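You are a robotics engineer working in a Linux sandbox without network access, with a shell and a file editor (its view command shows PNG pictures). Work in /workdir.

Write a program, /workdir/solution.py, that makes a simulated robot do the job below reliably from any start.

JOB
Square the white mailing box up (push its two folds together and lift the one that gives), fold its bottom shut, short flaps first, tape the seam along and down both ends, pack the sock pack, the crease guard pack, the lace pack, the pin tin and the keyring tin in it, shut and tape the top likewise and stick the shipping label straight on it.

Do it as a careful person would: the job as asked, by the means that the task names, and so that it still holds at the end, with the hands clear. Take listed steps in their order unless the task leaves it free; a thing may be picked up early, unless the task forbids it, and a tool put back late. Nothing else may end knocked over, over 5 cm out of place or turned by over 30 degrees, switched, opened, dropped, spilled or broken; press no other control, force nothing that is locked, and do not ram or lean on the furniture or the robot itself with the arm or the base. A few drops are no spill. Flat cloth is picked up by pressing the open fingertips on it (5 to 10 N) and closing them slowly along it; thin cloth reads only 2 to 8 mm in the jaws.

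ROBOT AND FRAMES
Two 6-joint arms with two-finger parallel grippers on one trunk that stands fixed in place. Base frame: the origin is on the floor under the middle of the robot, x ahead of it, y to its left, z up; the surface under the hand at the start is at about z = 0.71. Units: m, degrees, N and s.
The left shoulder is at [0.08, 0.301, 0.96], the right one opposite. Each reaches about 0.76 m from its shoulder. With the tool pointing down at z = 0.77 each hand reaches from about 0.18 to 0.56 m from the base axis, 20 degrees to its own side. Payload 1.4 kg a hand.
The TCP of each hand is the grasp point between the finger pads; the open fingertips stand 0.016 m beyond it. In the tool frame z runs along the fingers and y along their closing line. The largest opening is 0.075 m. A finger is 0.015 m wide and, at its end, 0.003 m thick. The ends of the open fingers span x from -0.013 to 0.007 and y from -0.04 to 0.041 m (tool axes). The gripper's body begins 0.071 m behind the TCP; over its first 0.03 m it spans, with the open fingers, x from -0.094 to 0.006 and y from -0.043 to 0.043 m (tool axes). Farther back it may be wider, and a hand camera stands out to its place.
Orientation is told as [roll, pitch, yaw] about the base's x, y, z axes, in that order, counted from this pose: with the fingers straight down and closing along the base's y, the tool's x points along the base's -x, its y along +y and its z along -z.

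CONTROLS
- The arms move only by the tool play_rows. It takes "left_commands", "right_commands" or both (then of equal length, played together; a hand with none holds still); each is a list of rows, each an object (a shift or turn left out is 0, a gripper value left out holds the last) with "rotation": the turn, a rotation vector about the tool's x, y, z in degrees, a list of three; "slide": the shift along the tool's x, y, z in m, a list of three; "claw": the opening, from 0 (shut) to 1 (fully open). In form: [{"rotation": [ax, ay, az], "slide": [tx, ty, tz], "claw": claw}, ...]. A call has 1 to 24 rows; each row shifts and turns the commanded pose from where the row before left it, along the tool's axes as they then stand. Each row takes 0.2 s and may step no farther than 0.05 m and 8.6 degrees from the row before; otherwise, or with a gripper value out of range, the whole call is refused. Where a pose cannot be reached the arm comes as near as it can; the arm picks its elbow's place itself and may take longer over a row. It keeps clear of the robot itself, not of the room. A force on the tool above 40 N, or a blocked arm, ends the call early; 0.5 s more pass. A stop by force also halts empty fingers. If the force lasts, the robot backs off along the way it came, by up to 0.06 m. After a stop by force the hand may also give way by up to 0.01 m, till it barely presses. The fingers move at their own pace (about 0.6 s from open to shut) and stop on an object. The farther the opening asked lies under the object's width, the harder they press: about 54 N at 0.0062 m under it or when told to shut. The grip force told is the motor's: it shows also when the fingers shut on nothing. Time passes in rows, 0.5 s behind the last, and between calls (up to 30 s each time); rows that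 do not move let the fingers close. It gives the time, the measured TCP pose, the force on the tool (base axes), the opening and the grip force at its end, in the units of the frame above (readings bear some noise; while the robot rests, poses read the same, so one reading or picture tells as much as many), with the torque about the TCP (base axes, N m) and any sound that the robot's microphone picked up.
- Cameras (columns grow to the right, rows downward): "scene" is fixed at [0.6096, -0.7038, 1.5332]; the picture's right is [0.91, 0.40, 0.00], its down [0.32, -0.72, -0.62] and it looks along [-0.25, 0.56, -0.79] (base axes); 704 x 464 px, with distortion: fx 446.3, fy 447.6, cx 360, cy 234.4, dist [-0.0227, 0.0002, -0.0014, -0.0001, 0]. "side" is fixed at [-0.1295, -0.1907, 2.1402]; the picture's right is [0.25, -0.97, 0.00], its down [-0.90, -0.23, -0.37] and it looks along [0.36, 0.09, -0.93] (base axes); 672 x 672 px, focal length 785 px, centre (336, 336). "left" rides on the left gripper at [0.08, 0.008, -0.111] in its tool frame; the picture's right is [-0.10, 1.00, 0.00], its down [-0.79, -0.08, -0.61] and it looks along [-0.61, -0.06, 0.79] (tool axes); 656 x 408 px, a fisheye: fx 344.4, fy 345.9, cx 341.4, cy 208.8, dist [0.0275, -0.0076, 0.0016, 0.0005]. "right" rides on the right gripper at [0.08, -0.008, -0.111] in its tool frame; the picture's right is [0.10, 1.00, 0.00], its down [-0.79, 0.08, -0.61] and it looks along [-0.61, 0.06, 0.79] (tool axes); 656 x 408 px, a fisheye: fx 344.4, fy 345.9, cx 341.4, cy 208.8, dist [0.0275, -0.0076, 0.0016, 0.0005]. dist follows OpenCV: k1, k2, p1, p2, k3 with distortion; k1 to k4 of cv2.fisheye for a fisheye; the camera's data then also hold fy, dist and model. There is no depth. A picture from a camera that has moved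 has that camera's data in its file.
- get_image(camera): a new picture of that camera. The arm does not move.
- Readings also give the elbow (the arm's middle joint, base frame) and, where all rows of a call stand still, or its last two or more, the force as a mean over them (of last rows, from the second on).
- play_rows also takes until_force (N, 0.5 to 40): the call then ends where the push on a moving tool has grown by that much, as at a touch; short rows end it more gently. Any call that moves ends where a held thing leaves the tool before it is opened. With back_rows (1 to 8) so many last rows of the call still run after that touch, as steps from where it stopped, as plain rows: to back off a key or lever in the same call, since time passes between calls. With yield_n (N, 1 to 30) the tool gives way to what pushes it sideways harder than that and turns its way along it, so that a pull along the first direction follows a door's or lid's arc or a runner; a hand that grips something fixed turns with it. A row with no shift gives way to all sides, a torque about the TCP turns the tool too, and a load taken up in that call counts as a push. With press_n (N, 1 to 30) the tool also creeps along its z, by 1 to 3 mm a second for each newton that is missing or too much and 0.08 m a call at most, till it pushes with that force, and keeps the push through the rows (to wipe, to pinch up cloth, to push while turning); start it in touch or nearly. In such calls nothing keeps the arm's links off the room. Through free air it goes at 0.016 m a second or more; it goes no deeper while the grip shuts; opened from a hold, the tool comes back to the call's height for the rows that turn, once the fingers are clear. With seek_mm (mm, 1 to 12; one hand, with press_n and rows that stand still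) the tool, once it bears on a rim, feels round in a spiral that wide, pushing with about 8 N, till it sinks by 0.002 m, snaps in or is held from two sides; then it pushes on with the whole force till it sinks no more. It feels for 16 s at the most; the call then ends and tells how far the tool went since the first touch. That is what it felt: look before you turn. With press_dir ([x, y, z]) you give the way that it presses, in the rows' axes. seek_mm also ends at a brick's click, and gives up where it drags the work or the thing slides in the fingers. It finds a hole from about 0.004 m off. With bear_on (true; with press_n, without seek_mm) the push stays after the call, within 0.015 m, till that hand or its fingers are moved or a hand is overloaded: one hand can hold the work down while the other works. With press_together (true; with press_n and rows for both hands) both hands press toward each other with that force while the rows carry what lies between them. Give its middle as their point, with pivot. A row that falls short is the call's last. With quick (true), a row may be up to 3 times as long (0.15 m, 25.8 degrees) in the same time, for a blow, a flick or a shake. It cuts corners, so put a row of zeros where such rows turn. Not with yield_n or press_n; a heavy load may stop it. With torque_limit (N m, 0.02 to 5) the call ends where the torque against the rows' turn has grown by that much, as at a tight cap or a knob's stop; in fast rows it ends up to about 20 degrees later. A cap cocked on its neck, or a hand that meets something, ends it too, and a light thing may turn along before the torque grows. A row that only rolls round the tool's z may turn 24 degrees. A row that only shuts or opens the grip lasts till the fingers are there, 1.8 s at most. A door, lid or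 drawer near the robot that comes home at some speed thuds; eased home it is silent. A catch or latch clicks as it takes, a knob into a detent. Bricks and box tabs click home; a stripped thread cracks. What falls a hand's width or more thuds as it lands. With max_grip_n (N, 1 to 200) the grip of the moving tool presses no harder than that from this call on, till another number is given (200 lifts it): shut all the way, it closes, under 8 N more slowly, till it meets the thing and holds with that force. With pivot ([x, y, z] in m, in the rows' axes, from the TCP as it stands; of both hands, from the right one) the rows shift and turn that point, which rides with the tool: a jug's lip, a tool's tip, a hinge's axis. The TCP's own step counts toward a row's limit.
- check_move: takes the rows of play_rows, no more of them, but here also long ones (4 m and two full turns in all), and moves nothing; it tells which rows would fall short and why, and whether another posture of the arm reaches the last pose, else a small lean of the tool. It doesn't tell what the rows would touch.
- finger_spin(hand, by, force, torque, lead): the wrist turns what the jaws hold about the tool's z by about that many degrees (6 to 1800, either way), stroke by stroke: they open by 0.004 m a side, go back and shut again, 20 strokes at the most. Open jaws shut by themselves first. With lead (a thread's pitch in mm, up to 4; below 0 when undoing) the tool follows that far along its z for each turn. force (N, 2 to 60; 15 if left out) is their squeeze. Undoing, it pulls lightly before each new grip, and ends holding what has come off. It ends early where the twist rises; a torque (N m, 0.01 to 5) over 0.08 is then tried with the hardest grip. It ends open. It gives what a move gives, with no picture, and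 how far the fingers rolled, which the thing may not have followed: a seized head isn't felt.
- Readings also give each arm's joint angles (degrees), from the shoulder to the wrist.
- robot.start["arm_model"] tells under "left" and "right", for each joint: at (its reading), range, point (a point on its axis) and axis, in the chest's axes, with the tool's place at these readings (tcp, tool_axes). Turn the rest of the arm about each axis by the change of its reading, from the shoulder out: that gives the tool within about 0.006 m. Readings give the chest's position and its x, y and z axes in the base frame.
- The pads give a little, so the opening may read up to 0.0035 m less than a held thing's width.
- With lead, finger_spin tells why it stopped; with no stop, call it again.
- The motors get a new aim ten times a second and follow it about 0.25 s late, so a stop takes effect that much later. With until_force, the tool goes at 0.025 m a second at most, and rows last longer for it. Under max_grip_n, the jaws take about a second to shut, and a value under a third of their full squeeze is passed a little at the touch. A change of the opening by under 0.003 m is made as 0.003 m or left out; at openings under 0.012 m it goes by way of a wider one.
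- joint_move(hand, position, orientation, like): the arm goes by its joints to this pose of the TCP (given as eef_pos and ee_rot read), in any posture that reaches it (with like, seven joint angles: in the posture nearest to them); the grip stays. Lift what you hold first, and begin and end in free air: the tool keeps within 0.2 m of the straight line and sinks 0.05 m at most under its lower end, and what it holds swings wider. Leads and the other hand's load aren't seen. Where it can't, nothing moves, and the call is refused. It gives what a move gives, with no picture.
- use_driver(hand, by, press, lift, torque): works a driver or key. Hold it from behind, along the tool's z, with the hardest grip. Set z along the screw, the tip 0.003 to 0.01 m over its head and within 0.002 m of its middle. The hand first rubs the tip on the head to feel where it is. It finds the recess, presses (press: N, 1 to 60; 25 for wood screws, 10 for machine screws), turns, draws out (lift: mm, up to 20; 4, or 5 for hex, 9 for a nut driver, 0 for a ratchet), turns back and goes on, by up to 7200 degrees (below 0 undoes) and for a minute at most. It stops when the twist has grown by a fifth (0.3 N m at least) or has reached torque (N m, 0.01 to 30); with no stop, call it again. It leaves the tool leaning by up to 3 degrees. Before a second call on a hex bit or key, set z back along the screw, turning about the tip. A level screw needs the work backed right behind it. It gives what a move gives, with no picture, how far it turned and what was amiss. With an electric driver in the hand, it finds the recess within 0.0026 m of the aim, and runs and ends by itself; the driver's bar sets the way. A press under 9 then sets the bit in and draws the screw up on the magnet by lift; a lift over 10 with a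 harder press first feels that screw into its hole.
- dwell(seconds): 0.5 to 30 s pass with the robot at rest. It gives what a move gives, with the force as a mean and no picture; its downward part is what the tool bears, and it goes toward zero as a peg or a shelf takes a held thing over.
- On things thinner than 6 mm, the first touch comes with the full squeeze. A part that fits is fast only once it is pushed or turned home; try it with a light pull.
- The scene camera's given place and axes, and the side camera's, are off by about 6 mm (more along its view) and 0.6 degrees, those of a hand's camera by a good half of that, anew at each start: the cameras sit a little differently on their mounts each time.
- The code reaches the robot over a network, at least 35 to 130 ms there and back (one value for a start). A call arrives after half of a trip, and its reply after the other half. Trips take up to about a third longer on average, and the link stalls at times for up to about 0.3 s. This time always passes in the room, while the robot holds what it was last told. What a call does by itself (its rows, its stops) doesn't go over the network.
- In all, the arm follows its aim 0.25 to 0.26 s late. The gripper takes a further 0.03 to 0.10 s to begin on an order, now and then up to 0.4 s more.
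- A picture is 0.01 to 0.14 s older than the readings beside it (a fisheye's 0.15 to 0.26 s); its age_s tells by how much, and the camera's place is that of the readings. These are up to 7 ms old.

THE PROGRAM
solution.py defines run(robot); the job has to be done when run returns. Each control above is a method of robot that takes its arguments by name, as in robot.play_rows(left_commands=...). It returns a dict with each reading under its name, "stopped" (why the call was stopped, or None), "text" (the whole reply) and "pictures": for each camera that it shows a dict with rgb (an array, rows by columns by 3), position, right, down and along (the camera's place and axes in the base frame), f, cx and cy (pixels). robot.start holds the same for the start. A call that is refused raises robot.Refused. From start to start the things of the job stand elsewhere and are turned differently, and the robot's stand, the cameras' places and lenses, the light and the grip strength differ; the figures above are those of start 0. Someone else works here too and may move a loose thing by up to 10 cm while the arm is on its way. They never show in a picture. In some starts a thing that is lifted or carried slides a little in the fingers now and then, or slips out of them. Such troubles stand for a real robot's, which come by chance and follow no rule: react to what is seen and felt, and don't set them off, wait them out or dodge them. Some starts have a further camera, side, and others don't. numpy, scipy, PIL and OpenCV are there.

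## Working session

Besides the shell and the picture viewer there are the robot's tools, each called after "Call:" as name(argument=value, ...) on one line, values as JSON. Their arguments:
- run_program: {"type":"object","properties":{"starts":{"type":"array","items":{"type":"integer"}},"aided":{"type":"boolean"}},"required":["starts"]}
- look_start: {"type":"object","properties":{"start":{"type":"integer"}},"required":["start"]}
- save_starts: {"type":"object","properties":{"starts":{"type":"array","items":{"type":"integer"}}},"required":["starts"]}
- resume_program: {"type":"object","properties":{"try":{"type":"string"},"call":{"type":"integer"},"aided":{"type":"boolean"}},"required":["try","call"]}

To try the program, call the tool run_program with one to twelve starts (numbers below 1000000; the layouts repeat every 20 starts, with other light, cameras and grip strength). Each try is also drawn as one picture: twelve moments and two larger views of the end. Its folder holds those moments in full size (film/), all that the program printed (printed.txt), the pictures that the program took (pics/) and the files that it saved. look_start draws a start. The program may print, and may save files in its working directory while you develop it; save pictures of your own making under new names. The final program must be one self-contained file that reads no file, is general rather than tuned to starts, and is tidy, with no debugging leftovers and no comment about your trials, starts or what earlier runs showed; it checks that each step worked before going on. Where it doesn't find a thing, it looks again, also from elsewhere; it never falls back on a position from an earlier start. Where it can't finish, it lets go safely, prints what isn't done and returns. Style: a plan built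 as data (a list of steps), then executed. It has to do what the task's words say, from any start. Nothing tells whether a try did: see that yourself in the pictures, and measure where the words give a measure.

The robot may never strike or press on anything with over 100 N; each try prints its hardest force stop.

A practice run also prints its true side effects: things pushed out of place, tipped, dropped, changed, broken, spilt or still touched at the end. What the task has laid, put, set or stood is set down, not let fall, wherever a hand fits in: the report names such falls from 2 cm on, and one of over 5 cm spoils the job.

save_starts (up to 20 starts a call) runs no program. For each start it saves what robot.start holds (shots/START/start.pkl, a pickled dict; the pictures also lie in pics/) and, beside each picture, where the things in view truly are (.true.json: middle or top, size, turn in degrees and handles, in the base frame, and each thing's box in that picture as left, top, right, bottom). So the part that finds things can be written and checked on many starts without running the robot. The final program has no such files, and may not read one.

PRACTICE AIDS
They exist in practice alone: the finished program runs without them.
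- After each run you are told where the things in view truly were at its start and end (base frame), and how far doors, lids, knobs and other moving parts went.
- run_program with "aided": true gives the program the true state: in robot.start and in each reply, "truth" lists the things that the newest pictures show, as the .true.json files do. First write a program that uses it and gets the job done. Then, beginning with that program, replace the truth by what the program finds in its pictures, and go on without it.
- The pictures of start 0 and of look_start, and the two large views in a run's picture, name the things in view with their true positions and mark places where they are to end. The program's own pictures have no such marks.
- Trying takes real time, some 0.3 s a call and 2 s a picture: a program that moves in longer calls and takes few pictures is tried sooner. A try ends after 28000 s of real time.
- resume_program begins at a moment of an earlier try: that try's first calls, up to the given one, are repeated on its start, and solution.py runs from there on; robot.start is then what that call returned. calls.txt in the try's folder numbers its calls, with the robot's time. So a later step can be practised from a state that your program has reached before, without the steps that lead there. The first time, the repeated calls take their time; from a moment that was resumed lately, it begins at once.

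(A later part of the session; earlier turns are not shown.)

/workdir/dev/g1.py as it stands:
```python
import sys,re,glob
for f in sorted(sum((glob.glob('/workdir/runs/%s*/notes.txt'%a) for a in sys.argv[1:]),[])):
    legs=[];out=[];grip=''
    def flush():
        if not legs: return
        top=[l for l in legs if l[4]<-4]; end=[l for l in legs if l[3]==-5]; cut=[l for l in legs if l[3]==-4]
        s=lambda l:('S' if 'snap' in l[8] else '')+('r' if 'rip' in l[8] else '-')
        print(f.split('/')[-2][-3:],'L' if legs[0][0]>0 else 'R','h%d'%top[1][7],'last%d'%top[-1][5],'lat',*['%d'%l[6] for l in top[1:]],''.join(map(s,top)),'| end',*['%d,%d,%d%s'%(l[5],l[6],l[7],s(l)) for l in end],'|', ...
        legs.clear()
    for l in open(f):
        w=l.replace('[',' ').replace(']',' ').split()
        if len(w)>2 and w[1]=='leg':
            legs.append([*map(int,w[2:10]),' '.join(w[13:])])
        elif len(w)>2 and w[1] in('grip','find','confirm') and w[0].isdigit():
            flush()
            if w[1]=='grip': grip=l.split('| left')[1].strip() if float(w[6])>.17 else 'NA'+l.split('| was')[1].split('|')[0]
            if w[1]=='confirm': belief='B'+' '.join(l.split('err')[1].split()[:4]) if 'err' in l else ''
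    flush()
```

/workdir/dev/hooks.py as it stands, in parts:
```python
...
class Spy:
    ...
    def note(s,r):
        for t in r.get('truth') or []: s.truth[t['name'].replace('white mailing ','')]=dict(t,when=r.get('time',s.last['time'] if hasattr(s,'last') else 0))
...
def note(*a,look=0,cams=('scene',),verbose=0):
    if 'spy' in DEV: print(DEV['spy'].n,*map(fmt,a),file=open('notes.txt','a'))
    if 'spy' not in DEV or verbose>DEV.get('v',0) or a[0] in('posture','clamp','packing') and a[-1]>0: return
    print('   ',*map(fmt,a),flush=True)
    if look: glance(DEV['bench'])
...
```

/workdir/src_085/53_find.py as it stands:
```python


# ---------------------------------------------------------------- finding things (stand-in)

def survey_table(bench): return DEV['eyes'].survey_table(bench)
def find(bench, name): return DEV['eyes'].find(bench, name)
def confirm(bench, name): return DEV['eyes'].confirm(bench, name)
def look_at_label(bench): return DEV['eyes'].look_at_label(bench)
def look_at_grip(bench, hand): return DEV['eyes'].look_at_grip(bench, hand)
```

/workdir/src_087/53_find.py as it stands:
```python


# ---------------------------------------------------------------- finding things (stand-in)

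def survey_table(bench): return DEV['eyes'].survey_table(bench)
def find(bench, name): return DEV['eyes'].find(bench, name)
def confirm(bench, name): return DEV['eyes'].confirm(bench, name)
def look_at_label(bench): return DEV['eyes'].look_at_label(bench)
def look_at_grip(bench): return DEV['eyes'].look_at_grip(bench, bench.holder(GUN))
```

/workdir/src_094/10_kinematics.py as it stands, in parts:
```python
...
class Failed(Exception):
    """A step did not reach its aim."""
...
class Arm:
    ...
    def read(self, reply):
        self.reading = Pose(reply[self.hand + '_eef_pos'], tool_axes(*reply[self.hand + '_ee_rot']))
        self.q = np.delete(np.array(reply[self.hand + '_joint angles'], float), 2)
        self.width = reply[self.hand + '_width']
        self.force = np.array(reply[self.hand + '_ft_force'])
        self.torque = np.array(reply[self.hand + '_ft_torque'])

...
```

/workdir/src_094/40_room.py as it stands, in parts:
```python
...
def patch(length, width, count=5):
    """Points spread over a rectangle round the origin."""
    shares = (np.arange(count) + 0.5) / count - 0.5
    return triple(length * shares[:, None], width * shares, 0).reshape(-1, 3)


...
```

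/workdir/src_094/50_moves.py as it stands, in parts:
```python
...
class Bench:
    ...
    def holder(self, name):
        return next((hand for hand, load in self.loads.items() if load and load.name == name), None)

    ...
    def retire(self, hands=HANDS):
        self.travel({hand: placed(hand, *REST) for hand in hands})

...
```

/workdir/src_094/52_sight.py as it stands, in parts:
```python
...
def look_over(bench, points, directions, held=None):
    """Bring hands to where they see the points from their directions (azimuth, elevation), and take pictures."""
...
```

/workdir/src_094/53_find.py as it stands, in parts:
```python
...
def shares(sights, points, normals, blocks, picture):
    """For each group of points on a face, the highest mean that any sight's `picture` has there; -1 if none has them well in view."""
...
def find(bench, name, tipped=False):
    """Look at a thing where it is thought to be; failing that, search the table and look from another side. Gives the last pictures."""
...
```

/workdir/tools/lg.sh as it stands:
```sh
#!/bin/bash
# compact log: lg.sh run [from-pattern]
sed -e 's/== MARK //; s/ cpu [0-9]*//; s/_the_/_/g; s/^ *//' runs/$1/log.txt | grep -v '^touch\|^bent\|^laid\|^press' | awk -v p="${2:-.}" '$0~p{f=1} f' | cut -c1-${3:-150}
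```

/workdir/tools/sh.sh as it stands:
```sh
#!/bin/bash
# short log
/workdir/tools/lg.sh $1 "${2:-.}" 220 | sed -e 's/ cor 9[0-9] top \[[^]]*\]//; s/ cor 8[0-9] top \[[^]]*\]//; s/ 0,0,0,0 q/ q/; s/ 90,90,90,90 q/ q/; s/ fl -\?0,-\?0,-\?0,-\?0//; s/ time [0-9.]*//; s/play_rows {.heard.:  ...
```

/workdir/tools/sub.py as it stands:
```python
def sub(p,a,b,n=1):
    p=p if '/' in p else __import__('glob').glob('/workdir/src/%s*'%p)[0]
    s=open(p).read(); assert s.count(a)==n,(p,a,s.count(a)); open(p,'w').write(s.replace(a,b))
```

```bash
cd /workdir; tools/sh.sh 094_start235 | tail -48 | head -30 | cut -c1-220; cat src/53_find.py
```

```text
!! 825 1591.8 'snap, rip'
find #66 box 0.359 -0.023 0.767 yaw 90.2 90,90,90,90 q 0.30 w 192 err -4 1 4 0.6 cor -0 fl -1,0,-0,-0
tape ??????99999999999999999999920000000000000000000000000000000000
take_tape_gun_in_right_hand#0 c832
tape_right_half_of_top_seam#0 c891
!! 926 1795.2 'rip, snap, rip'
!! 927 1796.9 'snap, rip'
find #72 box 0.357 -0.020 0.767 yaw 90.1 90,90,90,90 q 0.32 w 238 err -6 3 4 0.4 cor -1 fl -1,0,-0,-0
tape 99999999999999999999999999999999999999999999999999999879??????
put_tape_gun_back#0 c934
tape_whole_top_seam#0 c986
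find #76 box 0.360 -0.022 0.763 yaw 90.0 90,90,90,90 q 0.39 w 402 err -3 2 1 0.2 cor -0 fl -1,0,-0,-0
tape 99999999999999999999999999999999999999999999999999999999999999
take_label#0 c991
find #77 label feeder 0.468 -0.555 0.791 yaw -5.4 q 0.30 w 178 err 1 4 -0 0.6
feeder 0
stick_label_on#0 c1010
find #80 box 0.357 -0.019 0.764 yaw 90.1 90,90,90,90 q 0.30 w 446 err -4 2 2 -0.1 cor 0 fl -1,0,-0,-0
print -1
take_label#0 c1046
find #81 label feeder 0.352 -0.536 0.791 yaw -5.8 q 0.00 w 19 err -116 23 -0 0.2 BAD
wide #82 label feeder 0.184 0.193 0.791 yaw -4.4 q 0.11 w 382 err -284 752 -0 1.6 BAD
find #83 label feeder 0.350 -0.547 0.791 yaw -5.8 q 0.00 w 16 err -118 12 -0 0.2 BAD
wide #84 label feeder 0.661 -0.111 0.791 yaw -2.0 q 0.30 w 274 err 193 448 -0 4.0 BAD
find #85 label feeder 0.677 -0.124 0.791 yaw -0.9 q 0.35 w 58 err 209 436 -0 5.1 BAD
confirm #86 label feeder shift 25 22/73 belief err 209 436 -0 5.1 BAD
take the label: the label feeder has been moved
feeder 1
take_label#1 c1095
find #87 label feeder 0.676 -0.111 0.791 yaw 0.2 q 0.30 w 55 err 208 449 -0 6.2 BAD


# ---------------------------------------------------------------- finding things


def reach(x=0.0, y=0.0, z=0.0, turn_x=0.0, turn_y=0.0, turn_z=0.0, corner=0.0):
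    return vec(x, y, z, turn_x, turn_y, turn_z, corner)


def refine(sights, thing, blocks, within, frame=None):
    thing = fit(sights, thing, blocks, MEDIUM, np.minimum(within, reach(0.02, 0.02, 0.015, 6, 6, 8, 10)), frame)
    return fit(sights, thing, blocks, FINE, np.minimum(within, reach(0.006, 0.006, 0.006, 2, 2, 2, 3)), frame, 100)


class Finding(NamedTuple):
    """A thing as some pictures show it, its score, the weight of all that is in view of it, and the doubt (0 to 1) that its place raises."""
    thing: Thing
    score: float
    weight: float
    doubt: float = 1.0

    @property
    def sure(self):
        return self.weight > 20 and self.score > np.interp(self.doubt, (0.5, 1), self.thing.least_quality) * self.weight


def judge(sights, thing, blocks, doubt=1.0):
    return Finding(thing, *Match(sights, thing, blocks, FINE).verdict(), doubt)


def locate(sights, guesses, blocks, distance):
    """The best of some guesses, each fitted where it is and within a distance. The first guess and small shifts are favoured."""
    found, merits = [], []
    for rank, guess in enumerate(guesses):
        within = reach(distance, distance, turn_z=guess.turning, corner=12 * isinstance(guess, Box))
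        rough = fit(sights, guess, blocks, COARSE, within, count=int(100 + 2500 * distance))
        starts = [rough, rough.at(rough.pose @ Pose(R=rz(90)))] if isinstance(guess, Item) and not guess.round else [rough]
        nearer = [fit(sights, start, blocks, COARSE, np.minimum(within, reach(0.04, 0.04, turn_z=20, corner=10)), count=80) for start in starts]
        for thing in (refine(sights, start, blocks, within) for start in (guess, *nearer)):
            doubt = min(np.linalg.norm(thing.pose.p - guesses[0].pose.p) / 0.03, 1)
            found.append(judge(sights, thing, blocks, doubt))
            merits.append((found[-1].score - 6 * doubt) * (1 - 0.1 * doubt - 0.1 * (rank > 0) - 0.02 * rank) * thing.likelihood(blocks))
    note('locate', *(round(one) for one in merits), verbose=1) #DEV
    return found[np.argmax(merits)]


def take_stock(sights):
    """All things, each searched for on its side of the table or round its board; after a poor match, quarter by quarter."""
    things = {}

    def seek(name, shape, pose, distance):
        found = locate(sights, [shape.at(pose)], [], distance)
        if found.score < 0.24 * found.weight:
            note('quarters', name, *found[1:3], verbose=1) #DEV
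            quarters = [shape.at(pose.shifted(offset)) for offset in patch(2 * distance, 2 * distance, 2)]
            found = max(found, locate(sights, quarters, [], distance / 2), key=lambda finding: finding.score)
        note('stock', name, *found[1:3], verbose=1) #DEV
        if not found.sure:
            raise Failed(f'the {name} is not to be seen')
        things[name] = found.thing
        return vec(*found.thing.pose.p[:2], TABLE + BOARD)

    seek('box', Box(Pose(), FLAT), lying(0.38, -0.05, 90), 0.22)
    seek('leaflet', LEAFLET_SHAPE, Pose((0.56, 0, TABLE)), 0.22)
    middle = seek(BOARDS[0], board(0.25, 0.3), Pose((0.4, 0.33, TABLE + BOARD / 2)), 0.2)
    for name, goods in GOODS.items():
        seek(name, Item(goods), Pose(middle + goods.size[2] / 2 * Z), 0.12)
    middle = seek(BOARDS[1], board(0.29, 0.35), Pose((0.42, -0.45, TABLE + BOARD / 2)), 0.2)
    seek(GUN, GUN_SHAPE, Pose(middle + 0.029 * Z), 0.17)
    seek(FEEDER, FEEDER_SHAPE, Pose(middle + 0.075 * Z), 0.17)
    edge = np.median([things[name].points()[:, 0].min() for name in ('box', *BOARDS)]) - 0.03
    return {**things, 'table': TABLE_SHAPE.at(Pose((edge, 0, TABLE)))}


def survey_table(bench):
    sights = [Sight(view) for view in survey(bench.body)]
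    bench.things = take_stock(sights)
    survey_note(bench, sights) #DEV
    bench.homes = {name: thing.pose for name, thing in bench.things.items()}


def shares(sights, points, normals, blocks, picture):
    """For each group of points on a face, the highest mean that any sight's `picture` has there; -1 if none has them well in view."""
    best = np.full(len(points), -1.0)
    for sight in sights:
        pixels = sight.view.project(points)
        seen = (sample(sight.view.free, pixels) > 0.9) & sight.shows(points.reshape(-1, 3), blocks).reshape(points.shape[:2])
        mean = np.sum(sample(picture(sight), pixels) * seen, axis=1) / np.maximum(seen.sum(axis=1), 1)
        facing = dot(unit(sight.view.pose.p - points[:, 0]), normals)
        best = np.maximum(best, np.where((seen.mean(axis=1) > 0.6) & (facing > 0.25), mean, -1))
    return best


def tape_along(sights, box, blocks):
    """How much tape shows at the places of SEAM, which runs on down both ends."""
    spots = triple(np.clip(SEAM, -END, END)[:, None], np.linspace(-0.01, 0.01, 5), DECK - np.maximum(np.abs(SEAM[:, None]) - END, 0))
    normals = np.where(np.abs(SEAM[:, None]) < END, Z, times(np.sign(SEAM), box.pose.axis(0)))
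    return shares(sights, box.pose(spots * 1.02), normals, blocks + box.blocks(), lambda sight: sight.tint('orange'))


def fit_flaps(sights, box, blocks):
    """The box with the angles of its upper flaps. A hidden flap stays as it is thought to be."""
    for side in LONG_SIDES + SHORT_SIDES:
        thought = best = box.flaps[side, 1]
        for shrink, angles in (MEDIUM, lambda: np.r_[thought, -24:103:6]), (FINE, lambda: best + np.arange(-4, 5, 2)):
            best = max(angles(), key=lambda angle: Match(sights, box.folded([side], angle), blocks, shrink).verdict()[0] - 0.12 * abs(angle - thought))
        box = box.folded([side], float(best))
    return box


def read_box(sights, found, blocks):
    """The box with its flaps, which are shut if tape lies on the seam, and then its place once more."""
    box = found.thing
    if box.pose.R[2, 2] > 0.7:
        shut = box.folded(SHORT_SIDES + LONG_SIDES, 90.0)
        taped = box.flaps[FAR, 1] > 40 and np.sum(tape_along(sights, shut, blocks)[np.abs(SEAM) < END] > 0.7) > 8
        box = shut if taped else fit_flaps(sights, box, blocks)
    return judge(sights, refine(sights, box, blocks, reach(0.008, 0.008, 0.004 * (len(sights) > 1), turn_z=3, corner=4)), blocks, found.doubt)


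def look_into_box(bench, shift=0):
    return look_over(bench, bench.box.pose(patch(LENGTH, WIDTH) - 0.03 * Z), {'left': (160 - shift, 90 - abs(shift) / 2)})


def look_toward(bench, name, shift):
    """Pictures of a thing's supposed place, from the usual directions or from some degrees beside them."""
    thing = bench.things[name]
    if name == 'box':
        azimuth, elevations = (112, (32, 38)) if thing.is_shut() else (125, (40, 58))
        directions = {hand: (SIDE[hand] * (azimuth + shift), above + shift / 2) for hand, above in zip(HANDS, elevations) if not bench.loads[hand]}
        return look_over(bench, thing.points(), directions)
    if name in GOODS and is_packed(name, bench):
        return look_into_box(bench, shift)
    hand = 'left' if thing.pose.p[1] > (-0.12 if name in GOODS else 0.12) else 'right'
    return look_over(bench, thing.points(), {hand: (SIDE[hand] * (165 - shift), 66)})


def overview(bench):
    """Pictures of the whole table, as far as the hands can take them."""
    sights, table = [], bench.things['table'].pose
    for hand, y in ('right', -0.45), ('right', -0.1), ('left', 0.35), ('left', 0.05):
        with suppress(Failed):
            bench.retire([OTHER[hand]])
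            sights += look_over(bench, table(patch(0.36, 0.36) + (0.16, y, 0)), {hand: (160 * SIDE[hand], 75)})
    with suppress(Failed):
        sights += look_into_box(bench)
    return sights + glance(bench, ['scene'])


def find(bench, name, tipped=False):
    """Look at a thing where it is thought to be; failing that, search the table and look from another side. Gives the last pictures."""
    for shift in 0, 20, -20:
        thought, blocks, found = bench.things[name], bench.obstacles(name), None
        guesses = thought.tippings() if tipped else thought.guesses()
        with suppress(Failed):
            sights = look_toward(bench, name, shift)
            found = locate(sights, guesses, blocks, 0.11)
            found = read_box(sights, found, blocks) if name == 'box' else found
            found_note(bench, name, sights, found) #DEV
        if found and found.sure:
            bench.things[name] = found.thing
            if thought.pose.gap(found.thing.pose)[0] < 0.06 or shift < 0:
                return sights
        elif shift >= 0:
            seeds = [guess.at(Pose((0.38, y, guess.pose.p[2]), guess.pose.R)) for guess in guesses for y in (0, 0.38, -0.38)]
            sights = overview(bench)
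            found = locate(sights, seeds, blocks, 0.24)
            found_note(bench, name, sights, found, 'wide') #DEV
            bench.things[name] = found.thing if found.sure else thought
    raise Failed(f'the {name} is not to be found')


def confirm(bench, name):
    """With the hands at the ready, make sure that a thing is still in its place."""
    bench.body.stay(HANDS, rest=1)
    sights, thought, blocks = glance(bench), bench.things[name], bench.obstacles(name)
    found = locate(sights, [thought], blocks, 0.11)
    shift = np.linalg.norm(found.thing.pose.p - thought.pose.p)
    twist = abs(wrap(heading(found.thing.pose.axis(0)) - heading(thought.pose.axis(0)), 180))
    confirm_note(bench, name, sights, found) #DEV
    if found.sure and max(shift / 0.01, twist / 5) > 1 + bench.attempt / 3:
        bench.things[name] = found.thing
        raise Failed(f'the {name} has been moved')
    if not found.sure and found.weight > 60 and bench.attempt == 0:
        raise Failed(f'the {name} is not where it was')


def look_at_grip(bench):
    """See with both cameras how the gun has slid and turned between the pads. The other hand looks about along the line in which they close."""
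    hand = bench.holder(GUN)
    bench.keep_hold(hand)
    load, other, blocks, tool = bench.loads[hand], OTHER[hand], bench.obstacles(), bench.body.pose(hand)
    gun, side = GUN_SHAPE.at(tool @ load.grip.inverse()), vec(-0.3, SIDE[other], 0.5)
    line = tool.axis(1) * np.sign(tool.axis(1) @ (side + Z / 2))
    for share, within in (0.6, reach(0.025, z=0.025, turn_y=30)), (1.2, reach(0.04, z=0.04, turn_y=70)):
        with suppress(Failed):
            way = line + share * side
            direction = heading(way), angle_of(np.hypot(*way[:2]), way[2])
            sights = look_over(bench, gun.pose(patch(0.24, 0.1) - 0.04 * X), {other: direction}, GUN) + glance(bench, [hand], GUN)
            starts = gun, fit(sights, gun, blocks, COARSE, within, tool, count=300)
            found = max((judge(sights, refine(sights, start, blocks, within, tool), blocks, 0.5) for start in starts), key=lambda finding: finding.score)
            grip_note(bench, hand, sights, gun, found) #DEV
            if found.sure:
                return bench.load(hand, load._replace(grip=found.thing.pose.inverse() @ bench.body.pose(hand)))


def look_at_box(bench, tipped=False):
    """Find the box and the bare stretches of its upper seam. A hidden place stays as it is thought to be."""
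    sights = find(bench, 'box', tipped)
    box = bench.box
    if box.pose.R[2, 2] > 0.7 and box.is_shut():
        tape = tape_along(sights, box, bench.obstacles('box'))
        note('tape', ''.join('?' if t < 0 else str(int(t * 9.9)) for t in tape[::-1])) #DEV
        bench.box = box.with_bare(np.where(tape < 0, box.bare, np.convolve((0 <= tape) & (tape < 0.4), np.ones(3), 'same') == 3))


def look_at_gun(bench):
    if not bench.holder(GUN):
        find(bench, GUN)


def look_at_item(name, bench):
    if bench.holder(name):
        put_item_back(bench)
    find(bench, name)


def look_at_feeder(bench):
    """The label is not in the hand if the feeder still shows it."""
    spots = bench.things[FEEDER].pose(patch(0.06, 0.05) + 0.015 * X)
    pale = shares(glance(bench), spots[None], Z, [], lambda sight: sight.tint('pale'))[0]
    note('feeder', pale) #DEV
    if pale > 0.5:
        bench.load('right', None)


def look_at_label(bench):
    """The label is on the box if its print shows there."""
    if not bench.holder('label'):
        sights = find(bench, 'box')
        spots = (bench.box.pose @ LABEL_PLACE)(patch(LABEL_LENGTH, 0.04, 40) - 0.008 * Y + 0.002 * Z)
        ink = shares(sights, spots[None], Z, [], lambda sight: np.float32(cv2.morphologyEx(sight.rgb[..., 0], cv2.MORPH_BLACKHAT, np.ones((7, 7))) > 0.15))[0]
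        note('print', ink) #DEV
        bench.labelled = ink > 0.03
```

```bash
cd /workdir; cat dev/show.py; cat src/52_sight.py; python3 dev/show.py 094_start235:80; grep -h "^print\|print " runs/09[24]_start*/log.txt runs/09[24]_start*/notes.txt | sort | uniq | head -30
```

```text
exec(open('/workdir/dev/vis.py').read())
def dots(im,s,t,bl,col):
    e=t.edges().mean(1); e=e[s.shows(e,bl+t.blocks())]
    for p in s.view.project(e): cv2.circle(im,tuple(p.round().astype(int).tolist()),1,col,-1)
if __name__=='__main__':
    ims=[]
    for a in sys.argv[1:]:
        r,i=a.split(':'); L=read_looks(r if '_' in r else '087_start'+r)[int(i)]; b,S=sights_of(L); n=L['name']
        for s in S:
            im=bgr(s.view); dots(im,s,L['true'],b.obstacles(n),(0,255,0)); dots(im,s,L['things'][n],b.obstacles(n),(255,0,255)); ims.append(label(im,a))
    sheet(ims,3,'/tmp/a.png',0.72)


# ---------------------------------------------------------------- looking at things

def viewpoint(bench, hand, points, azimuth, elevation, others):
    """A free pose from which the hand's camera sees most of the points, from about this direction."""
    arm, lens, blocks = bench.body.arms[hand], bench.body.lenses[hand], bench.obstacles()
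    centre = (points.min(axis=0) + points.max(axis=0)) / 2
    distance = 0.14 + 1.2 * np.linalg.norm(points - centre, axis=1).max()

    def cameras(rows):
        around, above, farther, roll, across, down = np.moveaxis(rows, -1, 0)
        back = rz(azimuth + around) @ ry(-elevation - above)
        return Pose(centre + times(distance + farther, back[..., 0]), back @ ry(-90) @ rz(roll) @ ry(across) @ rx(down))

    def score(rows):
        camera = cameras(rows[:, None])
        q = arm.roughly(camera[:, 0] @ arm.mount.inverse())
        balls = bench.balls(hand, q, 0.075)
        room = np.min([joint_margin(q) / 8, balls.clear_of(blocks) / 0.045, balls.apart_from(others) / 0.06], axis=0)
        seen = sample(lens.free, lens.pixels(camera.inverse()(points))).mean(axis=1)
        return 2 * np.minimum(room, 1) + seen - np.abs(rows[:, :3]) @ vec(0.004, 0.006, 1.5) - np.abs(q - arm.goal).max(axis=1) / 1000

    high = vec(50, 25, 0.08, 180, 35, 25)
    best, quality = search(score, -high, high, count=200)
    note('viewpoint', hand, best.round(2), quality, verbose=1) #DEV
    if quality < 1:
        raise Failed(f'the {hand} hand finds no place to look from')
    return cameras(best) @ arm.mount.inverse()


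def look_over(bench, points, directions, held=None):
    """Bring hands to where they see the points from their directions (azimuth, elevation), and take pictures."""
    points, targets = points[::1 + len(points) // 60], {}
    standing = {hand: bench.balls(hand) for hand in HANDS}
    for hand, direction in directions.items():
        other = OTHER[hand]
        others = bench.idle(other) if other in directions and other not in targets else standing[other]
        targets[hand] = viewpoint(bench, hand, points, *direction, others)
        standing[hand] = bench.balls(hand, bench.body.arms[hand].roughly(targets[hand]))
    bench.travel(targets, claw=0.075, rest=3)
    return glance(bench, directions, held)


def glance(bench, cameras=HANDS, held=None):
    """Pictures in which the arms and their loads hide things, but for the held thing that is looked at."""
    arms = [arm_balls(arm, arm.goal, arm.width) if bench.holder(held) == hand else bench.balls(hand) for hand, arm in bench.body.arms.items()]
    return [Sight(bench.body.look(name), arms) for name in cameras]
    print -1
    print 0.0499
    print 0.06026
    print 0.06627
    print 0.06998
    print 0.07681
    print 0.08495
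    print 0.0897
    print 0.11
    print 0.1126
    print 0.1225
    print 0.1368
    print 0.1477
    print 0.1763
    print 0.1993
    print 0.2029
    print 0.2034
    print 0.2178
    print 0.2424
1015 print 0.2029
1020 print 0.1763
1022 print 0.2178
1024 print 0.2034
1026 print 0.1477
1046 print -1
1070 print 0.1225
1092 print 0.06026
1092 print 0.11
1116 print 0.2424
1132 print 0.06627
```

View /tmp/a.png

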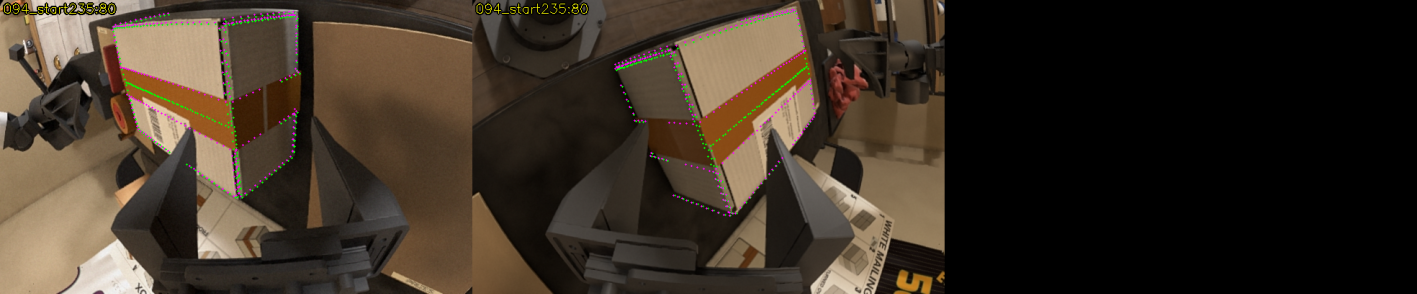

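```bash
cd /workdir; python3 - <<'EOF'
import sys; sys.path.insert(0,'/workdir/tools')
from sub import sub
s=open('/workdir/src/53_find.py').read()
old=s[s.index('def look_at_label'):]
sub('53',old,'''def ink(sight):
    return np.float32(cv2.morphologyEx(sight.rgb[..., 0], cv2.MORPH_BLACKHAT, np.ones((7, 7))) > 0.15)


def look_at_label(bench):
    """The label is on the box if its print shows there. The feeder holds no second one."""
    if bench.holder('label'):
        return
    find(bench, 'box')
    spots = (bench.box.pose @ LABEL_PLACE)(patch(LABEL_LENGTH, 0.04, 40) - 0.008 * Y + 0.002 * Z)
    for hand in HANDS:
        with suppress(Failed):
            bench.retire([OTHER[hand]])
            share = shares(look_over(bench, spots, {hand: (SIDE[hand] * 140, 65)}), spots[None], Z, [], ink)[0]
            note('print', share) #DEV
            bench.labelled = share > 0.03
        if bench.labelled:
            return
    raise Failed('the label does not show on the box')
''')
EOF
for s in 232 228 233 231 237 223 229 235 239 225; do echo "== $s"; tools/sh.sh 094_start$s | grep -v "^find.*[0-9]$\|^find.*fl \|#0 c\|^tape \|^feeder\|^print\|rip\|snap\|^wide.*[0-9]$" | head -24 | cut -c1-170; done
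```

```text
== 232
survey lace pack err -1 -23 0 3.7 BAD
clamp right [-96.  15.   4.  15.] -0.0965
clamp left [40. 10.  2. 15.] -0.07952
clamp right [-108.   13.    7.   15.] -0.6642
turn_box_top_up#1 c448
clamp right [-96.  15.  -8.  15.] -0.09948
clamp left [-169.   -8.    3.  -15.] -0.4896
clamp right [-108.   15.   -3.   15.] -0.6581
turn the box top up: the right hand cannot reach where it has to go
turn_box_top_up#2 c472
clamp right [-96.  15.  -3.  15.] -0.09705
clamp left [-170.  -12.   -5.  -15.] -0.4424
clamp right [-108.   13.    3.   15.] -0.6573
turn the box top up: the right hand cannot reach where it has to go
turn_box_top_up#3 c495
clamp right [-96.  14.  -3.  15.] -0.09907
clamp left [-172.  -10.   -2.  -15.] -0.3741
clamp right [-108.   11.   -2.   15.] -0.6676
turn_box_top_up#4 c514
clamp right [-96.  14.  -2.  15.] -0.09631
clamp right [-108.   14.    5.   15.] -0.6572
confirm #45 lace pack shift 29 54/128 belief err -1 -23 0 3.7 BAD
pack the lace pack: the lace pack has been moved
pack_lace_pack#1 c632
== 228
survey
confirm #22 box shift 11 75/179 belief err 1 14 -1 -1.0 cor -2 BAD
tape_right_half_of_bottom_seam#1 c449
label [  6. -49.   1.] 1.186 0
end c1133

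== 233
survey
!! 292 599.3 play_rows {'right hand out of reach, approached as far as the arm can': "row 2 (row 2: the arm can't take that pose from this posture; short by 0.032 m and 7
take the tape gun in the right hand: a move was cut short (right hand out of reach, approached as far as the arm can: row 2 (row 2: the arm can't take that pose from this
take_tape_gun_in_right_hand#1 c298
label [  2. -42.   1.] 0.3429 0
end c1027

== 231
survey
packing crease guard pack [62.9 -6.9  0.1 -0.   0.9  0.  -5.3  1.1 10.   5.1] -0.2183
packing pin tin [-119.9    0.7   -0.     0.1    0.9    0.8  -13.5   -2.8    3.4   14. ] -0.1132
label [  3. -51.   1.] -0.498 0
end c1021

== 237
survey
find #4 box 0.397 0.081 0.800 yaw 99.3 0,0,0,0 q 0.37 w 542 err -1 10 1 -0.0 cor 7 BAD
confirm #5 box shift 9 83/359 belief err -1 10 2 -0.0 cor 7 BAD
!! 198 383.9 play_rows {'stopped in row 6 (right hand)': 'the held thing left the tool; the commanded pose is now the measured one'} stopped in row 6 (right hand): the he
take the tape gun in the left hand: a move was cut short (stopped in row 6 (right hand): the held thing left the tool; the commanded pose is now the measured one)
take_tape_gun_in_left_hand#1 c207
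packing sock pack [-8.7 -4.9 19.7 -0.   0.4 -0.6  8.6 -0.1 -0.  16.4] -0.229
packing crease guard pack [-89.2 -10.1   0.    0.2   0.8   0.7  -7.1  -0.   10.    8. ] -0.05214
packing pin tin [-95.2   0.3  -0.    0.1   0.5   0.1 -14.1  -1.8   2.1  25.8] -0.1939
!! 638 1248.2 play_rows {'stopped in row 5 (left hand)': 'the held thing left the tool; the commanded pose is now the measured one'} stopped in row 5 (left hand): the hel
pack the pin tin: a move was cut short (stopped in row 5 (left hand): the held thing left the tool; the commanded pose is now the measured one)
!! 646 1259.7 play_rows {'left hand out of reach, approached as far as the arm can': "row 1 (row 1: the arm can't take that pose from this posture; short by 0.0 m and 3.0
pack_pin_tin#1 c650
packing pin tin [-111.9    0.8    0.     0.     0.2    0.3  -13.9   -0.8   10.    25.8] -0.3744
packing keyring tin [-48.  -16.8  -0.   -0.    0.4  -1.3 -17.8   0.    3.4  13. ] -0.09775
label [ -1. -47.   1.] 0.03303 0
end c1071

== 223
survey
label [  2. -46.   1.] 1.83 0
end c1016

== 229
survey
tape_whole_bottom_seam#1 c505
label [ -1. -47.   1.] 0.1781 0
end c1093

== 235
survey
tape_left_half_of_bottom_seam#1 c247
confirm #34 sock pack shift 18 47/120 belief err 3 -16 0 4.2 BAD
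pack the sock pack: the sock pack has been moved
pack_sock_pack#1 c513
confirm #41 crease guard pack shift 86 53/139 belief err 82 -11 -0 -0.9 BAD
pack the crease guard pack: the crease guard pack has been moved
pack_crease_guard_pack#1 c556
find #81 label feeder 0.352 -0.536 0.791 yaw -5.8 q 0.00 w 19 err -116 23 -0 0.2 BAD
wide #82 label feeder 0.184 0.193 0.791 yaw -4.4 q 0.11 w 382 err -284 752 -0 1.6 BAD
find #83 label feeder 0.350 -0.547 0.791 yaw -5.8 q 0.00 w 16 err -118 12 -0 0.2 BAD
wide #84 label feeder 0.661 -0.111 0.791 yaw -2.0 q 0.30 w 274 err 193 448 -0 4.0 BAD
find #85 label feeder 0.677 -0.124 0.791 yaw -0.9 q 0.35 w 58 err 209 436 -0 5.1 BAD
confirm #86 label feeder shift 25 22/73 belief err 209 436 -0 5.1 BAD
take the label: the label feeder has been moved
take_label#1 c1095
find #87 label feeder 0.676 -0.111 0.791 yaw 0.2 q 0.30 w 55 err 208 449 -0 6.2 BAD
confirm #88 label feeder shift 17 12/26 belief err 208 449 -0 6.2 BAD
take the label: the label feeder has been moved
take_label#2 c1107
find #89 label feeder 0.711 -0.118 0.791 yaw 0.2 q 0.00 w 9 err 243 441 -0 6.2 BAD
wide #90 label feeder 0.685 0.079 0.791 yaw -20.0 q 0.24 w 98 err 217 638 -0 -14.0 BAD
find #91 label feeder 0.701 0.075 0.791 yaw -15.2 q 0.33 w 19 err 233 635 -0 -9.2 BAD
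find #93 label feeder 0.700 0.071 0.791 yaw -15.7 q 0.32 w 20 err 232 630 -0 -9.7 BAD
== 239
survey
clamp right [-110.   14.   -8.   15.] -0.2137
clamp right [-110.   15.   -6.   15.] -0.1895
clamp right [-115.   14.    4.   15.] -0.5521
label [  2. -47.   1.] -0.5704 0
end c976

== 225
survey
label [ -0. -43.   1.] 0.03022 0
end c974
```

```bash
cd /workdir; tools/sh.sh 094_start232 | sed -n '/tip_box/,/pack_sock/p' | cut -c1-200; echo; tools/sh.sh 094_start237 | sed -n '/^!! 198/,+10p;/^!! 638/,+14p' | cut -c1-260; echo; tools/sh.sh 094_start233 | grep -B3 -A6 '^!! 292' | cut -c1-260; grep -h "^!! 292" runs/094_start233/log.txt | cut -c1-600
```

```text
tip_box_on_its_side#0 c408
find #28 box 0.316 -0.001 0.800 yaw 91.4 q 0.34 w 377 err -5 2 1 0.3 cor 1
turn_box_top_up#0 c429
clamp right [-96.  15.   4.  15.] -0.0965
clamp left [40. 10.  2. 15.] -0.07952
clamp right [-108.   13.    7.   15.] -0.6642
find #30 box 0.354 -0.000 0.799 yaw 89.2 q 0.35 w 500 err -2 2 1 -0.0 cor 1
turn_box_top_up#1 c448
clamp right [-96.  15.  -8.  15.] -0.09948
clamp left [-169.   -8.    3.  -15.] -0.4896
clamp right [-108.   15.   -3.   15.] -0.6581
turn the box top up: the right hand cannot reach where it has to go
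find #32 box 0.349 0.013 0.799 yaw 89.2 q 0.33 w 514 err -2 2 1 0.2 cor -0
turn_box_top_up#2 c472
clamp right [-96.  15.  -3.  15.] -0.09705
clamp left [-170.  -12.   -5.  -15.] -0.4424
clamp right [-108.   13.    3.   15.] -0.6573
turn the box top up: the right hand cannot reach where it has to go
find #34 box 0.346 0.025 0.798 yaw 85.6 q 0.33 w 509 err -4 3 -1 -0.2 cor 1
turn_box_top_up#3 c495
clamp right [-96.  14.  -3.  15.] -0.09907
clamp left [-172.  -10.   -2.  -15.] -0.3741
clamp right [-108.   11.   -2.   15.] -0.6676
find #36 box 0.347 -0.002 0.800 yaw 92.4 q 0.36 w 508 err -2 1 2 -0.2 cor 1
turn_box_top_up#4 c514
clamp right [-96.  14.  -2.  15.] -0.09631
clamp right [-108.   14.    5.   15.] -0.6572
find #38 box 0.346 0.015 0.763 yaw 90.1 0,0,0,0 q 0.28 w 521 err 0 3 1 -0.4 cor -0 fl -1,0,-1,1
pack_sock_pack#0 c533

!! 198 383.9 play_rows {'stopped in row 6 (right hand)': 'the held thing left the tool; the commanded pose is now the measured one'} stopped in row 6 (right hand): the held thing left the tool; the commanded pose is now 
take the tape gun in the left hand: a move was cut short (stopped in row 6 (right hand): the held thing left the tool; the commanded pose is now the measured one)
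take_tape_gun_in_left_hand#1 c207
tape_left_half_of_bottom_seam#0 c245
!! 269 519.2 'rip, rip'
find #19 box 0.404 -0.005 0.847 yaw 84.2 q 0.30 w 250 err -2 -2 1 -0.9 cor -0 fl -1,-1,-0,-0
tape ??????99999999999999999999700000000000000000000000000000000000
put_tape_gun_back#0 c288
set_box_on_work_spot#0 c322
find #23 box 0.413 -0.001 0.846 yaw 93.0 q 0.35 w 526 err 1 -0 -1 -0.3 cor 1 fl -1,-1,-0,-0
tape 99999999999999999999999999600000000000000000000000000000000000
!! 638 1248.2 play_rows {'stopped in row 5 (left hand)': 'the held thing left the tool; the commanded pose is now the measured one'} stopped in row 5 (left hand): the held thing left the tool; the commanded pose is now t
pack the pin tin: a move was cut short (stopped in row 5 (left hand): the held thing left the tool; the commanded pose is now the measured one)
!! 646 1259.7 play_rows {'left hand out of reach, approached as far as the arm can': "row 1 (row 1: the arm can't take that pose from this posture; short by 0.0 m and 3.0 degrees)"
find #50 pin tin 0.542 0.300 0.729 yaw -0.1 q 0.43 w 125 err 2 -1 0 0.0
pack_pin_tin#1 c650
packing pin tin [-111.9    0.8    0.     0.     0.2    0.3  -13.9   -0.8   10.    25.8] -0.3744
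find #53 pin tin 0.359 0.017 0.763 yaw 23.9 q 0.39 w 134 err -0 1 1 0.0
pack_keyring_tin#0 c682
packing keyring tin [-48.  -16.8  -0.   -0.    0.4  -1.3 -17.8   0.    3.4  13. ] -0.09775
find #56 keyring tin 0.357 -0.040 0.761 yaw -43.6 q 0.40 w 128 err -2 1 -2 0.0
fold_short_top_flaps#0 c718
find #58 box 0.407 0.001 0.763 yaw 91.2 92,64,0,0 q 0.30 w 505 err 2 0 0 -0.0 cor 0 fl 0,-0,-1,0
tuck_far_flap_over_short_ones#0 c746
find #60 box 0.407 0.001 0.763 yaw 92.2 90,84,0,28 q 0.30 w 463 err 2 -0 0 0.2 cor -0 fl -1,-1,-1,1
fold_long_top_flaps#0 c766

find #18 box 0.368 -0.032 0.847 yaw 89.2 q 0.32 w 263 err -3 2 0 0.1 cor -0 fl -1,-1,-0,-0
tape ??????99999999999999999999100000000000000000000000000000000000
take_tape_gun_in_right_hand#0 c281
!! 292 599.3 play_rows {'right hand out of reach, approached as far as the arm can': "row 2 (row 2: the arm can't take that pose from this posture; short by 0.032 m and 7.0 degrees)"
take the tape gun in the right hand: a move was cut short (right hand out of reach, approached as far as the arm can: row 2 (row 2: the arm can't take that pose from this posture; short by 0.032 m and 7.0 degrees))
take_tape_gun_in_right_hand#1 c298
tape_right_half_of_bottom_seam#0 c353
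find #25 box 0.369 -0.032 0.847 yaw 89.2 q 0.40 w 251 err -3 2 0 0.1 cor -1 fl -1,-1,-0,-0
tape 9999999999999999999999999999999999999?????????????????????????
put_tape_gun_back#0 c396
```

```bash
cd /workdir; for s in 228 229 235; do echo == $s; python3 dev/g1.py 094_start$s | cut -c1-250; tools/sh.sh 094_start$s | grep "^tape\|^tape_" | cut -c1-100; done
```

```text
== 228
228 L h9 last103 lat 3 4 0 -1 rrrrr | end 130,3,-18r 130,-1,-34r 130,-1,-49r | --S- | -6 -1 1 p 1.3 s -0.3 y -1.00 B-0 2 -1 0.1
228 R h10 last101 lat -4 -2 1 2 0 0 rrrrrrr | end 136,-5,-13r 133,0,-31r 134,0,-50r | -S- | -5 -0 -1 p -1.5 s -0.3 y 0.99 B0 1 -1 0.3
228 L h11 last101 lat 4 5 2 1 rrrrr | end 137,0,-21r 135,2,-37r 136,1,-53r | --S- | -1 0 1 p 1.8 s 0.5 y -0.99 B0 2 0 0.2
228 R h9 last100 lat -4 0 0 1 1 1 rrrrrrr | end 136,-7,-16r 134,1,-37r 134,1,-51r | Sr | -7 -1 -1 p -1.2 s 0.5 y 1.00 B-1 4 -0 0.5
tape_left_half_of_bottom_seam#0 c200
tape ??????99999999999999999999500000000000000000000000000000000000
tape_right_half_of_bottom_seam#0 c305
tape the right half of the bottom seam: the box has been moved
tape 9999998999999999999999999930000000000000??????????????????????
tape ????9989999999999999999999400000000000000000000000000000000000
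tape_right_half_of_bottom_seam#1 c449
tape 9999996999999999999999999999999999999999999999999?????????????
tape_whole_bottom_seam#0 c542
tape 99999979999999999999999999999999999999999999999999999996999999
tape_left_half_of_top_seam#0 c879
tape ??????89999999999999999999800000000000000000000000000000000000
tape_right_half_of_top_seam#0 c983
tape 99999989999999999999999999999999999999999999999999999999??????
tape_whole_top_seam#0 c1075
tape 99999959999999999999999999999999999999999999999999999999999999
== 229
229 L h12 last104 lat 5 6 2 -2 r-rrr | end 136,6,-22r 136,0,-33- 136,0,-52- | -S- | -0 -2 -3 p 2.1 s -1.2 y -0.99 B-2 -1 -0 0.1
229 R h14 last100 lat 1 3 1 1 0 1 rrrrrrr | end 137,2,-20r 137,1,-36r 137,0,-50r | --S- | 0 -2 1 p -0.3 s -0.7 y 1.00 B-4 -0 -0 0.4
229 L h12 last104 lat 3 4 0 -1 rrrrr | end 135,3,-22r 135,0,-36r 134,0,-51r | -S- | -0 -1 -4 p 1.2 s 0.1 y -0.99 B-4 -1 0 0.1
229 L h10 last104 lat 6 4 2 0 rrrrr | end 134,5,-23r 133,1,-39r 134,-2,-52- | -S- | -1 -1 0 p 1.8 s -0.6 y -0.99 B-4 -1 2 -0.0
229 R h10 last97 lat 4 2 0 1 1 0 rrrrrrr | end 132,3,-26- 133,-5,-38r 132,2,-59r | Sr | -2 -1 -3 p -0.6 s -0.0 y 0.99 B-5 -3 2 0.0
tape_left_half_of_bottom_seam#0 c206
tape ??????99999999999999999999100000000000000000000000000000000000
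tape_right_half_of_bottom_seam#0 c300
tape 000999999999999999999999999999999999999999999?????????????????
tape_whole_bottom_seam#0 c389
tape 00199999999999999999999999999999999999999999999999999999999999
tape_left_half_of_bottom_seam#0 c432
tape ??????99999999999999999999999999999999999999999999999999999999
tape_whole_bottom_seam#1 c505
tape 99999969999999999999999999999999999999999999999999999999999999
tape_left_half_of_top_seam#0 c840
tape ??????99999999999999999999800000000000000000000000000000000000
tape_right_half_of_top_seam#0 c938
tape 99999939999999999999999999999999999999999999999999????????????
tape_whole_top_seam#0 c1032
tape 99999969999999999999999999999999999999999999999999999999887754
== 235
235 L h13 last103 lat 6 6 2 0 r-rrr | end 135,6,-20- 136,-3,-29- 134,1,-50- | -S- | 2 -0 -4 p 0.9 s -0.1 y -1.00 B-2 2 -0 0.1
235 L h13 last101 lat 5 6 3 0 r-rrr | end 135,6,-22r 134,2,-35- 134,-4,-50- | -rS- | 1 -3 -5 p 0.1 s -0.5 y -1.00 B-3 2 -0 -0.4
235 R h14 last99 lat 1 1 1 1 1 1 -rrrrrr | end 137,-1,-20r 136,2,-36r 137,1,-52r | -S- | -2 -4 -2 p 0.0 s 0.4 y 0.99 B-4 4 -0 0.2
235 L h8 last93 lat 4 8 7 3 r-rrr | end 132,11,-34r 132,2,-47- 133,1,-64- | -Sr | -0 -2 -4 p 0.1 s 0.0 y -0.99 B-4 3 4 -0.1
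235 R h9 last94 lat 3 5 4 2 0 0 rrrrrrr | end 137,0,-27r 137,0,-45- 137,-2,-59Sr | Sr | -0 -3 -2 p -1.5 s 0.3 y 0.99 B-4 1 4 0.6
tape_left_half_of_bottom_seam#0 c196
tape the left half of the bottom seam: the tape has not taken all the way
tape ??????49999999999999999999200000000000000000000000000010000000
tape_left_half_of_bottom_seam#1 c247
tape ??????99999999999999999999400000000000000000000000000000000000
tape_right_half_of_bottom_seam#0 c345
tape 99999999999999999999999999999999999999999999999999????????????
tape_whole_bottom_seam#0 c435
tape 99999979999999999999999999999999999999999999999999999999999999
tape_left_half_of_top_seam#0 c791
tape ??????99999999999999999999920000000000000000000000000000000000
tape_right_half_of_top_seam#0 c891
tape 99999999999999999999999999999999999999999999999999999879??????
tape_whole_top_seam#0 c986
tape 99999999999999999999999999999999999999999999999999999999999999
```

```bash
cd /workdir; cat dev/b1.py; python3 dev/b1.py 094_start233 288 289 290 291 292 293 294 2>&1 | cut -c1-300; grep -n "meet" runs/094_start233/notes.txt | sed -n 1,5p; sed -n 1,140p src/10_kinematics.py | grep -n "JOINT_LOW\|JOINT_HIGH\|MOST_TRIM\|def " 
```

```text
exec(open('/workdir/dev/looks.py').read())
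S=states_of(sys.argv[1])
for c in map(int,sys.argv[2:]):
    print('---',c)
    for n in range(c-1,c+3):
        if n not in S: continue
        b=S[n][1](); 
        for h in HANDS:
            a=b.body.arms[h]; B=b.balls(h,a.q); d=distances(b.obstacles(),B.centres)-B.radii; k=d.argmin()
            if h=='right' or n==c: print(n,h[0],'goal',a.goal.round(),'q',a.q.round(),'F',a.force.round(),'tcp',a.pose.p.round(3),'clear %.0f ball %d'%(d[k]*1000,k),B.centres[k].round(2),'apart %.0f'%(1000*B.apart_from(b.balls(OTHER[h]))),b.loads[h] and b.loads[h].name)
--- 288
287 r goal [  39.   10.   38.   60.   79. -107.] q [  29.    4.   48.   65.   81. -102.] F [-2. -2. -5.] tcp [ 0.432 -0.119  1.315] clear 64 ball 33 [ 0.23 -0.21  1.43] apart 50 None
288 l goal [ 0.  2. 98.  3. 32. 71.] q [ 0.  2. 98.  3. 32. 71.] F [-4.  0. -6.] tcp [0.464 0.134 1.194] clear 64 ball 45 [0.34 0.3  1.24] apart 69 tape gun
288 r goal [  39.   10.   38.   60.   79. -107.] q [  39.   10.   36.   61.   79. -106.] F [-2. -2. -5.] tcp [ 0.413 -0.031  1.358] clear 64 ball 33 [ 0.22 -0.17  1.43] apart 68 None
--- 289
288 r goal [  39.   10.   38.   60.   79. -107.] q [  39.   10.   36.   61.   79. -106.] F [-2. -2. -5.] tcp [ 0.413 -0.031  1.358] clear 64 ball 33 [ 0.22 -0.17  1.43] apart 68 None
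291 r goal [ 49. -28.  49. -22. 115.  26.] q [  39.   11.   35.   61.   79. -107.] F [-2. -3. -5.] tcp [ 0.413 -0.03   1.36 ] clear 64 ball 33 [ 0.22 -0.17  1.43] apart 73 None
--- 290
291 r goal [ 49. -28.  49. -22. 115.  26.] q [  39.   11.   35.   61.   79. -107.] F [-2. -3. -5.] tcp [ 0.413 -0.03   1.36 ] clear 64 ball 33 [ 0.22 -0.17  1.43] apart 73 None
292 r goal [ 49. -28.  49. -22. 115.  26.] q [ 54. -20.  50.  -8. 114.   2.] F [ 2. -1. -2.] tcp [ 0.196 -0.225  1.637] clear 64 ball 33 [ 0.06 -0.3   1.45] apart 361 None
--- 291
291 l goal [ 0.  2. 98.  3. 32. 71.] q [ 0.  2. 98.  3. 32. 71.] F [-4. -0. -6.] tcp [0.464 0.134 1.194] clear 64 ball 45 [0.34 0.3  1.24] apart 437 tape gun
291 r goal [ 49. -28.  49. -22. 115.  26.] q [  39.   11.   35.   61.   79. -107.] F [-2. -3. -5.] tcp [ 0.413 -0.03   1.36 ] clear 64 ball 33 [ 0.22 -0.17  1.43] apart 73 None
292 r goal [ 49. -28.  49. -22. 115.  26.] q [ 54. -20.  50.  -8. 114.   2.] F [ 2. -1. -2.] tcp [ 0.196 -0.225  1.637] clear 64 ball 33 [ 0.06 -0.3   1.45] apart 361 None
293 r goal [ 49. -28.  49. -22. 115.  26.] q [ 55. -22.  50. -14. 114.   6.] F [0. 0. 2.] tcp [ 0.164 -0.259  1.654] clear 64 ball 33 [ 0.05 -0.31  1.45] apart 401 None
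--- 292
291 r goal [ 49. -28.  49. -22. 115.  26.] q [  39.   11.   35.   61.   79. -107.] F [-2. -3. -5.] tcp [ 0.413 -0.03   1.36 ] clear 64 ball 33 [ 0.22 -0.17  1.43] apart 73 None
292 l goal [ 0.  2. 98.  3. 32. 71.] q [ 0.  2. 98.  3. 32. 71.] F [-3.  1. -6.] tcp [0.464 0.134 1.194] clear 64 ball 45 [0.34 0.3  1.24] apart 437 tape gun
292 r goal [ 49. -28.  49. -22. 115.  26.] q [ 54. -20.  50.  -8. 114.   2.] F [ 2. -1. -2.] tcp [ 0.196 -0.225  1.637] clear 64 ball 33 [ 0.06 -0.3   1.45] apart 361 None
293 r goal [ 49. -28.  49. -22. 115.  26.] q [ 55. -22.  50. -14. 114.   6.] F [0. 0. 2.] tcp [ 0.164 -0.259  1.654] clear 64 ball 33 [ 0.05 -0.31  1.45] apart 401 None
294 r goal [ 49. -28.  49. -22. 115.  26.] q [ 56. -22.  50. -14. 114.   5.] F [-1. -1.  0.] tcp [ 0.165 -0.26   1.654] clear 64 ball 33 [ 0.05 -0.31  1.45] apart 400 None
--- 293
292 r goal [ 49. -28.  49. -22. 115.  26.] q [ 54. -20.  50.  -8. 114.   2.] F [ 2. -1. -2.] tcp [ 0.196 -0.225  1.637] clear 64 ball 33 [ 0.06 -0.3   1.45] apart 361 None
293 l goal [ 0.  2. 98.  3. 32. 71.] q [ 0.  2. 98.  3. 32. 71.] F [-2.  0. -6.] tcp [0.464 0.134 1.195] clear 64 ball 45 [0.34 0.3  1.24] apart 436 tape gun
293 r goal [ 49. -28.  49. -22. 115.  26.] q [ 55. -22.  50. -14. 114.   6.] F [0. 0. 2.] tcp [ 0.164 -0.259  1.654] clear 64 ball 33 [ 0.05 -0.31  1.45] apart 401 None
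294 r goal [ 49. -28.  49. -22. 115.  26.] q [ 56. -22.  50. -14. 114.   5.] F [-1. -1.  0.] tcp [ 0.165 -0.26   1.654] clear 64 ball 33 [ 0.05 -0.31  1.45] apart 400 None
295 r goal [ 56. -22.  50. -14. 114.   5.] q [ 56. -22.  50. -14. 114.   5.] F [-0.  0.  0.] tcp [ 0.164 -0.261  1.654] clear 64 ball 33 [ 0.05 -0.31  1.45] apart 400 None
--- 294
293 r goal [ 49. -28.  49. -22. 115.  26.] q [ 55. -22.  50. -14. 114.   6.] F [0. 0. 2.] tcp [ 0.164 -0.259  1.654] clear 64 ball 33 [ 0.05 -0.31  1.45] apart 401 None
294 l goal [ 0.  2. 98.  3. 32. 71.] q [ 0.  2. 98.  3. 32. 71.] F [-3.  0. -6.] tcp [0.463 0.132 1.195] clear 64 ball 45 [0.34 0.3  1.24] apart 436 tape gun
294 r goal [ 49. -28.  49. -22. 115.  26.] q [ 56. -22.  50. -14. 114.   5.] F [-1. -1.  0.] tcp [ 0.165 -0.26   1.654] clear 64 ball 33 [ 0.05 -0.31  1.45] apart 400 None
295 r goal [ 56. -22.  50. -14. 114.   5.] q [ 56. -22.  50. -14. 114.   5.] F [-0.  0.  0.] tcp [ 0.164 -0.261  1.654] clear 64 ball 33 [ 0.05 -0.31  1.45] apart 400 None
296 r goal [ 56. -22.  50. -14. 114.   5.] q [ 56. -22.  50. -14. 114.   5.] F [ 0. -1.  0.] tcp [ 0.164 -0.26   1.654] clear 64 ball 33 [ 0.05 -0.31  1.45] apart 400 None
150:219 meet [  0.434  -0.04    1.086 -90.331   8.562  90.384] 0.7877
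190:282 meet [  0.448  -0.042   1.192 -95.376  10.149  90.702] 0.7593
197:300 meet [   0.406   -0.116    1.125 -104.811    6.679   89.992] 0.8248
202:320 meet [  0.303   0.013   1.059  -2.542 -42.915  57.152] 0.7017
207:337 meet [ 0.508 -0.042  0.955 78.543 30.649 84.247] 0.3567
28:def vec(*values):
32:def unit(v):
36:def sin(angle):
40:def cos(angle):
44:def angle_of(x, y):
48:def heading(v):
52:def wrap(angle, period=360.0):
56:def triple(*parts):
61:def times(amount, direction):
65:def dot(a, b):
69:def cross(a, b):
73:def rotated(R, v):
77:def about_axis(k, angle):
90:def turn(rotation_vector):
94:def turn_vector(R):
101:    def __init__(self, p=(0, 0, 0), R=np.eye(3)):
104:    def __matmul__(self, other):
107:    def __call__(self, points):
110:    def __getitem__(self, index):
114:    def axis(self, k):
117:    def inverse(self):
121:    def shifted(self, by):
124:    def turned(self, R, about):
127:    def toward(self, other, share):
130:    def gap(self, other):
135:def stacked(poses):
139:def tool_axes(roll=0.0, pitch=0.0, yaw=0.0):
```

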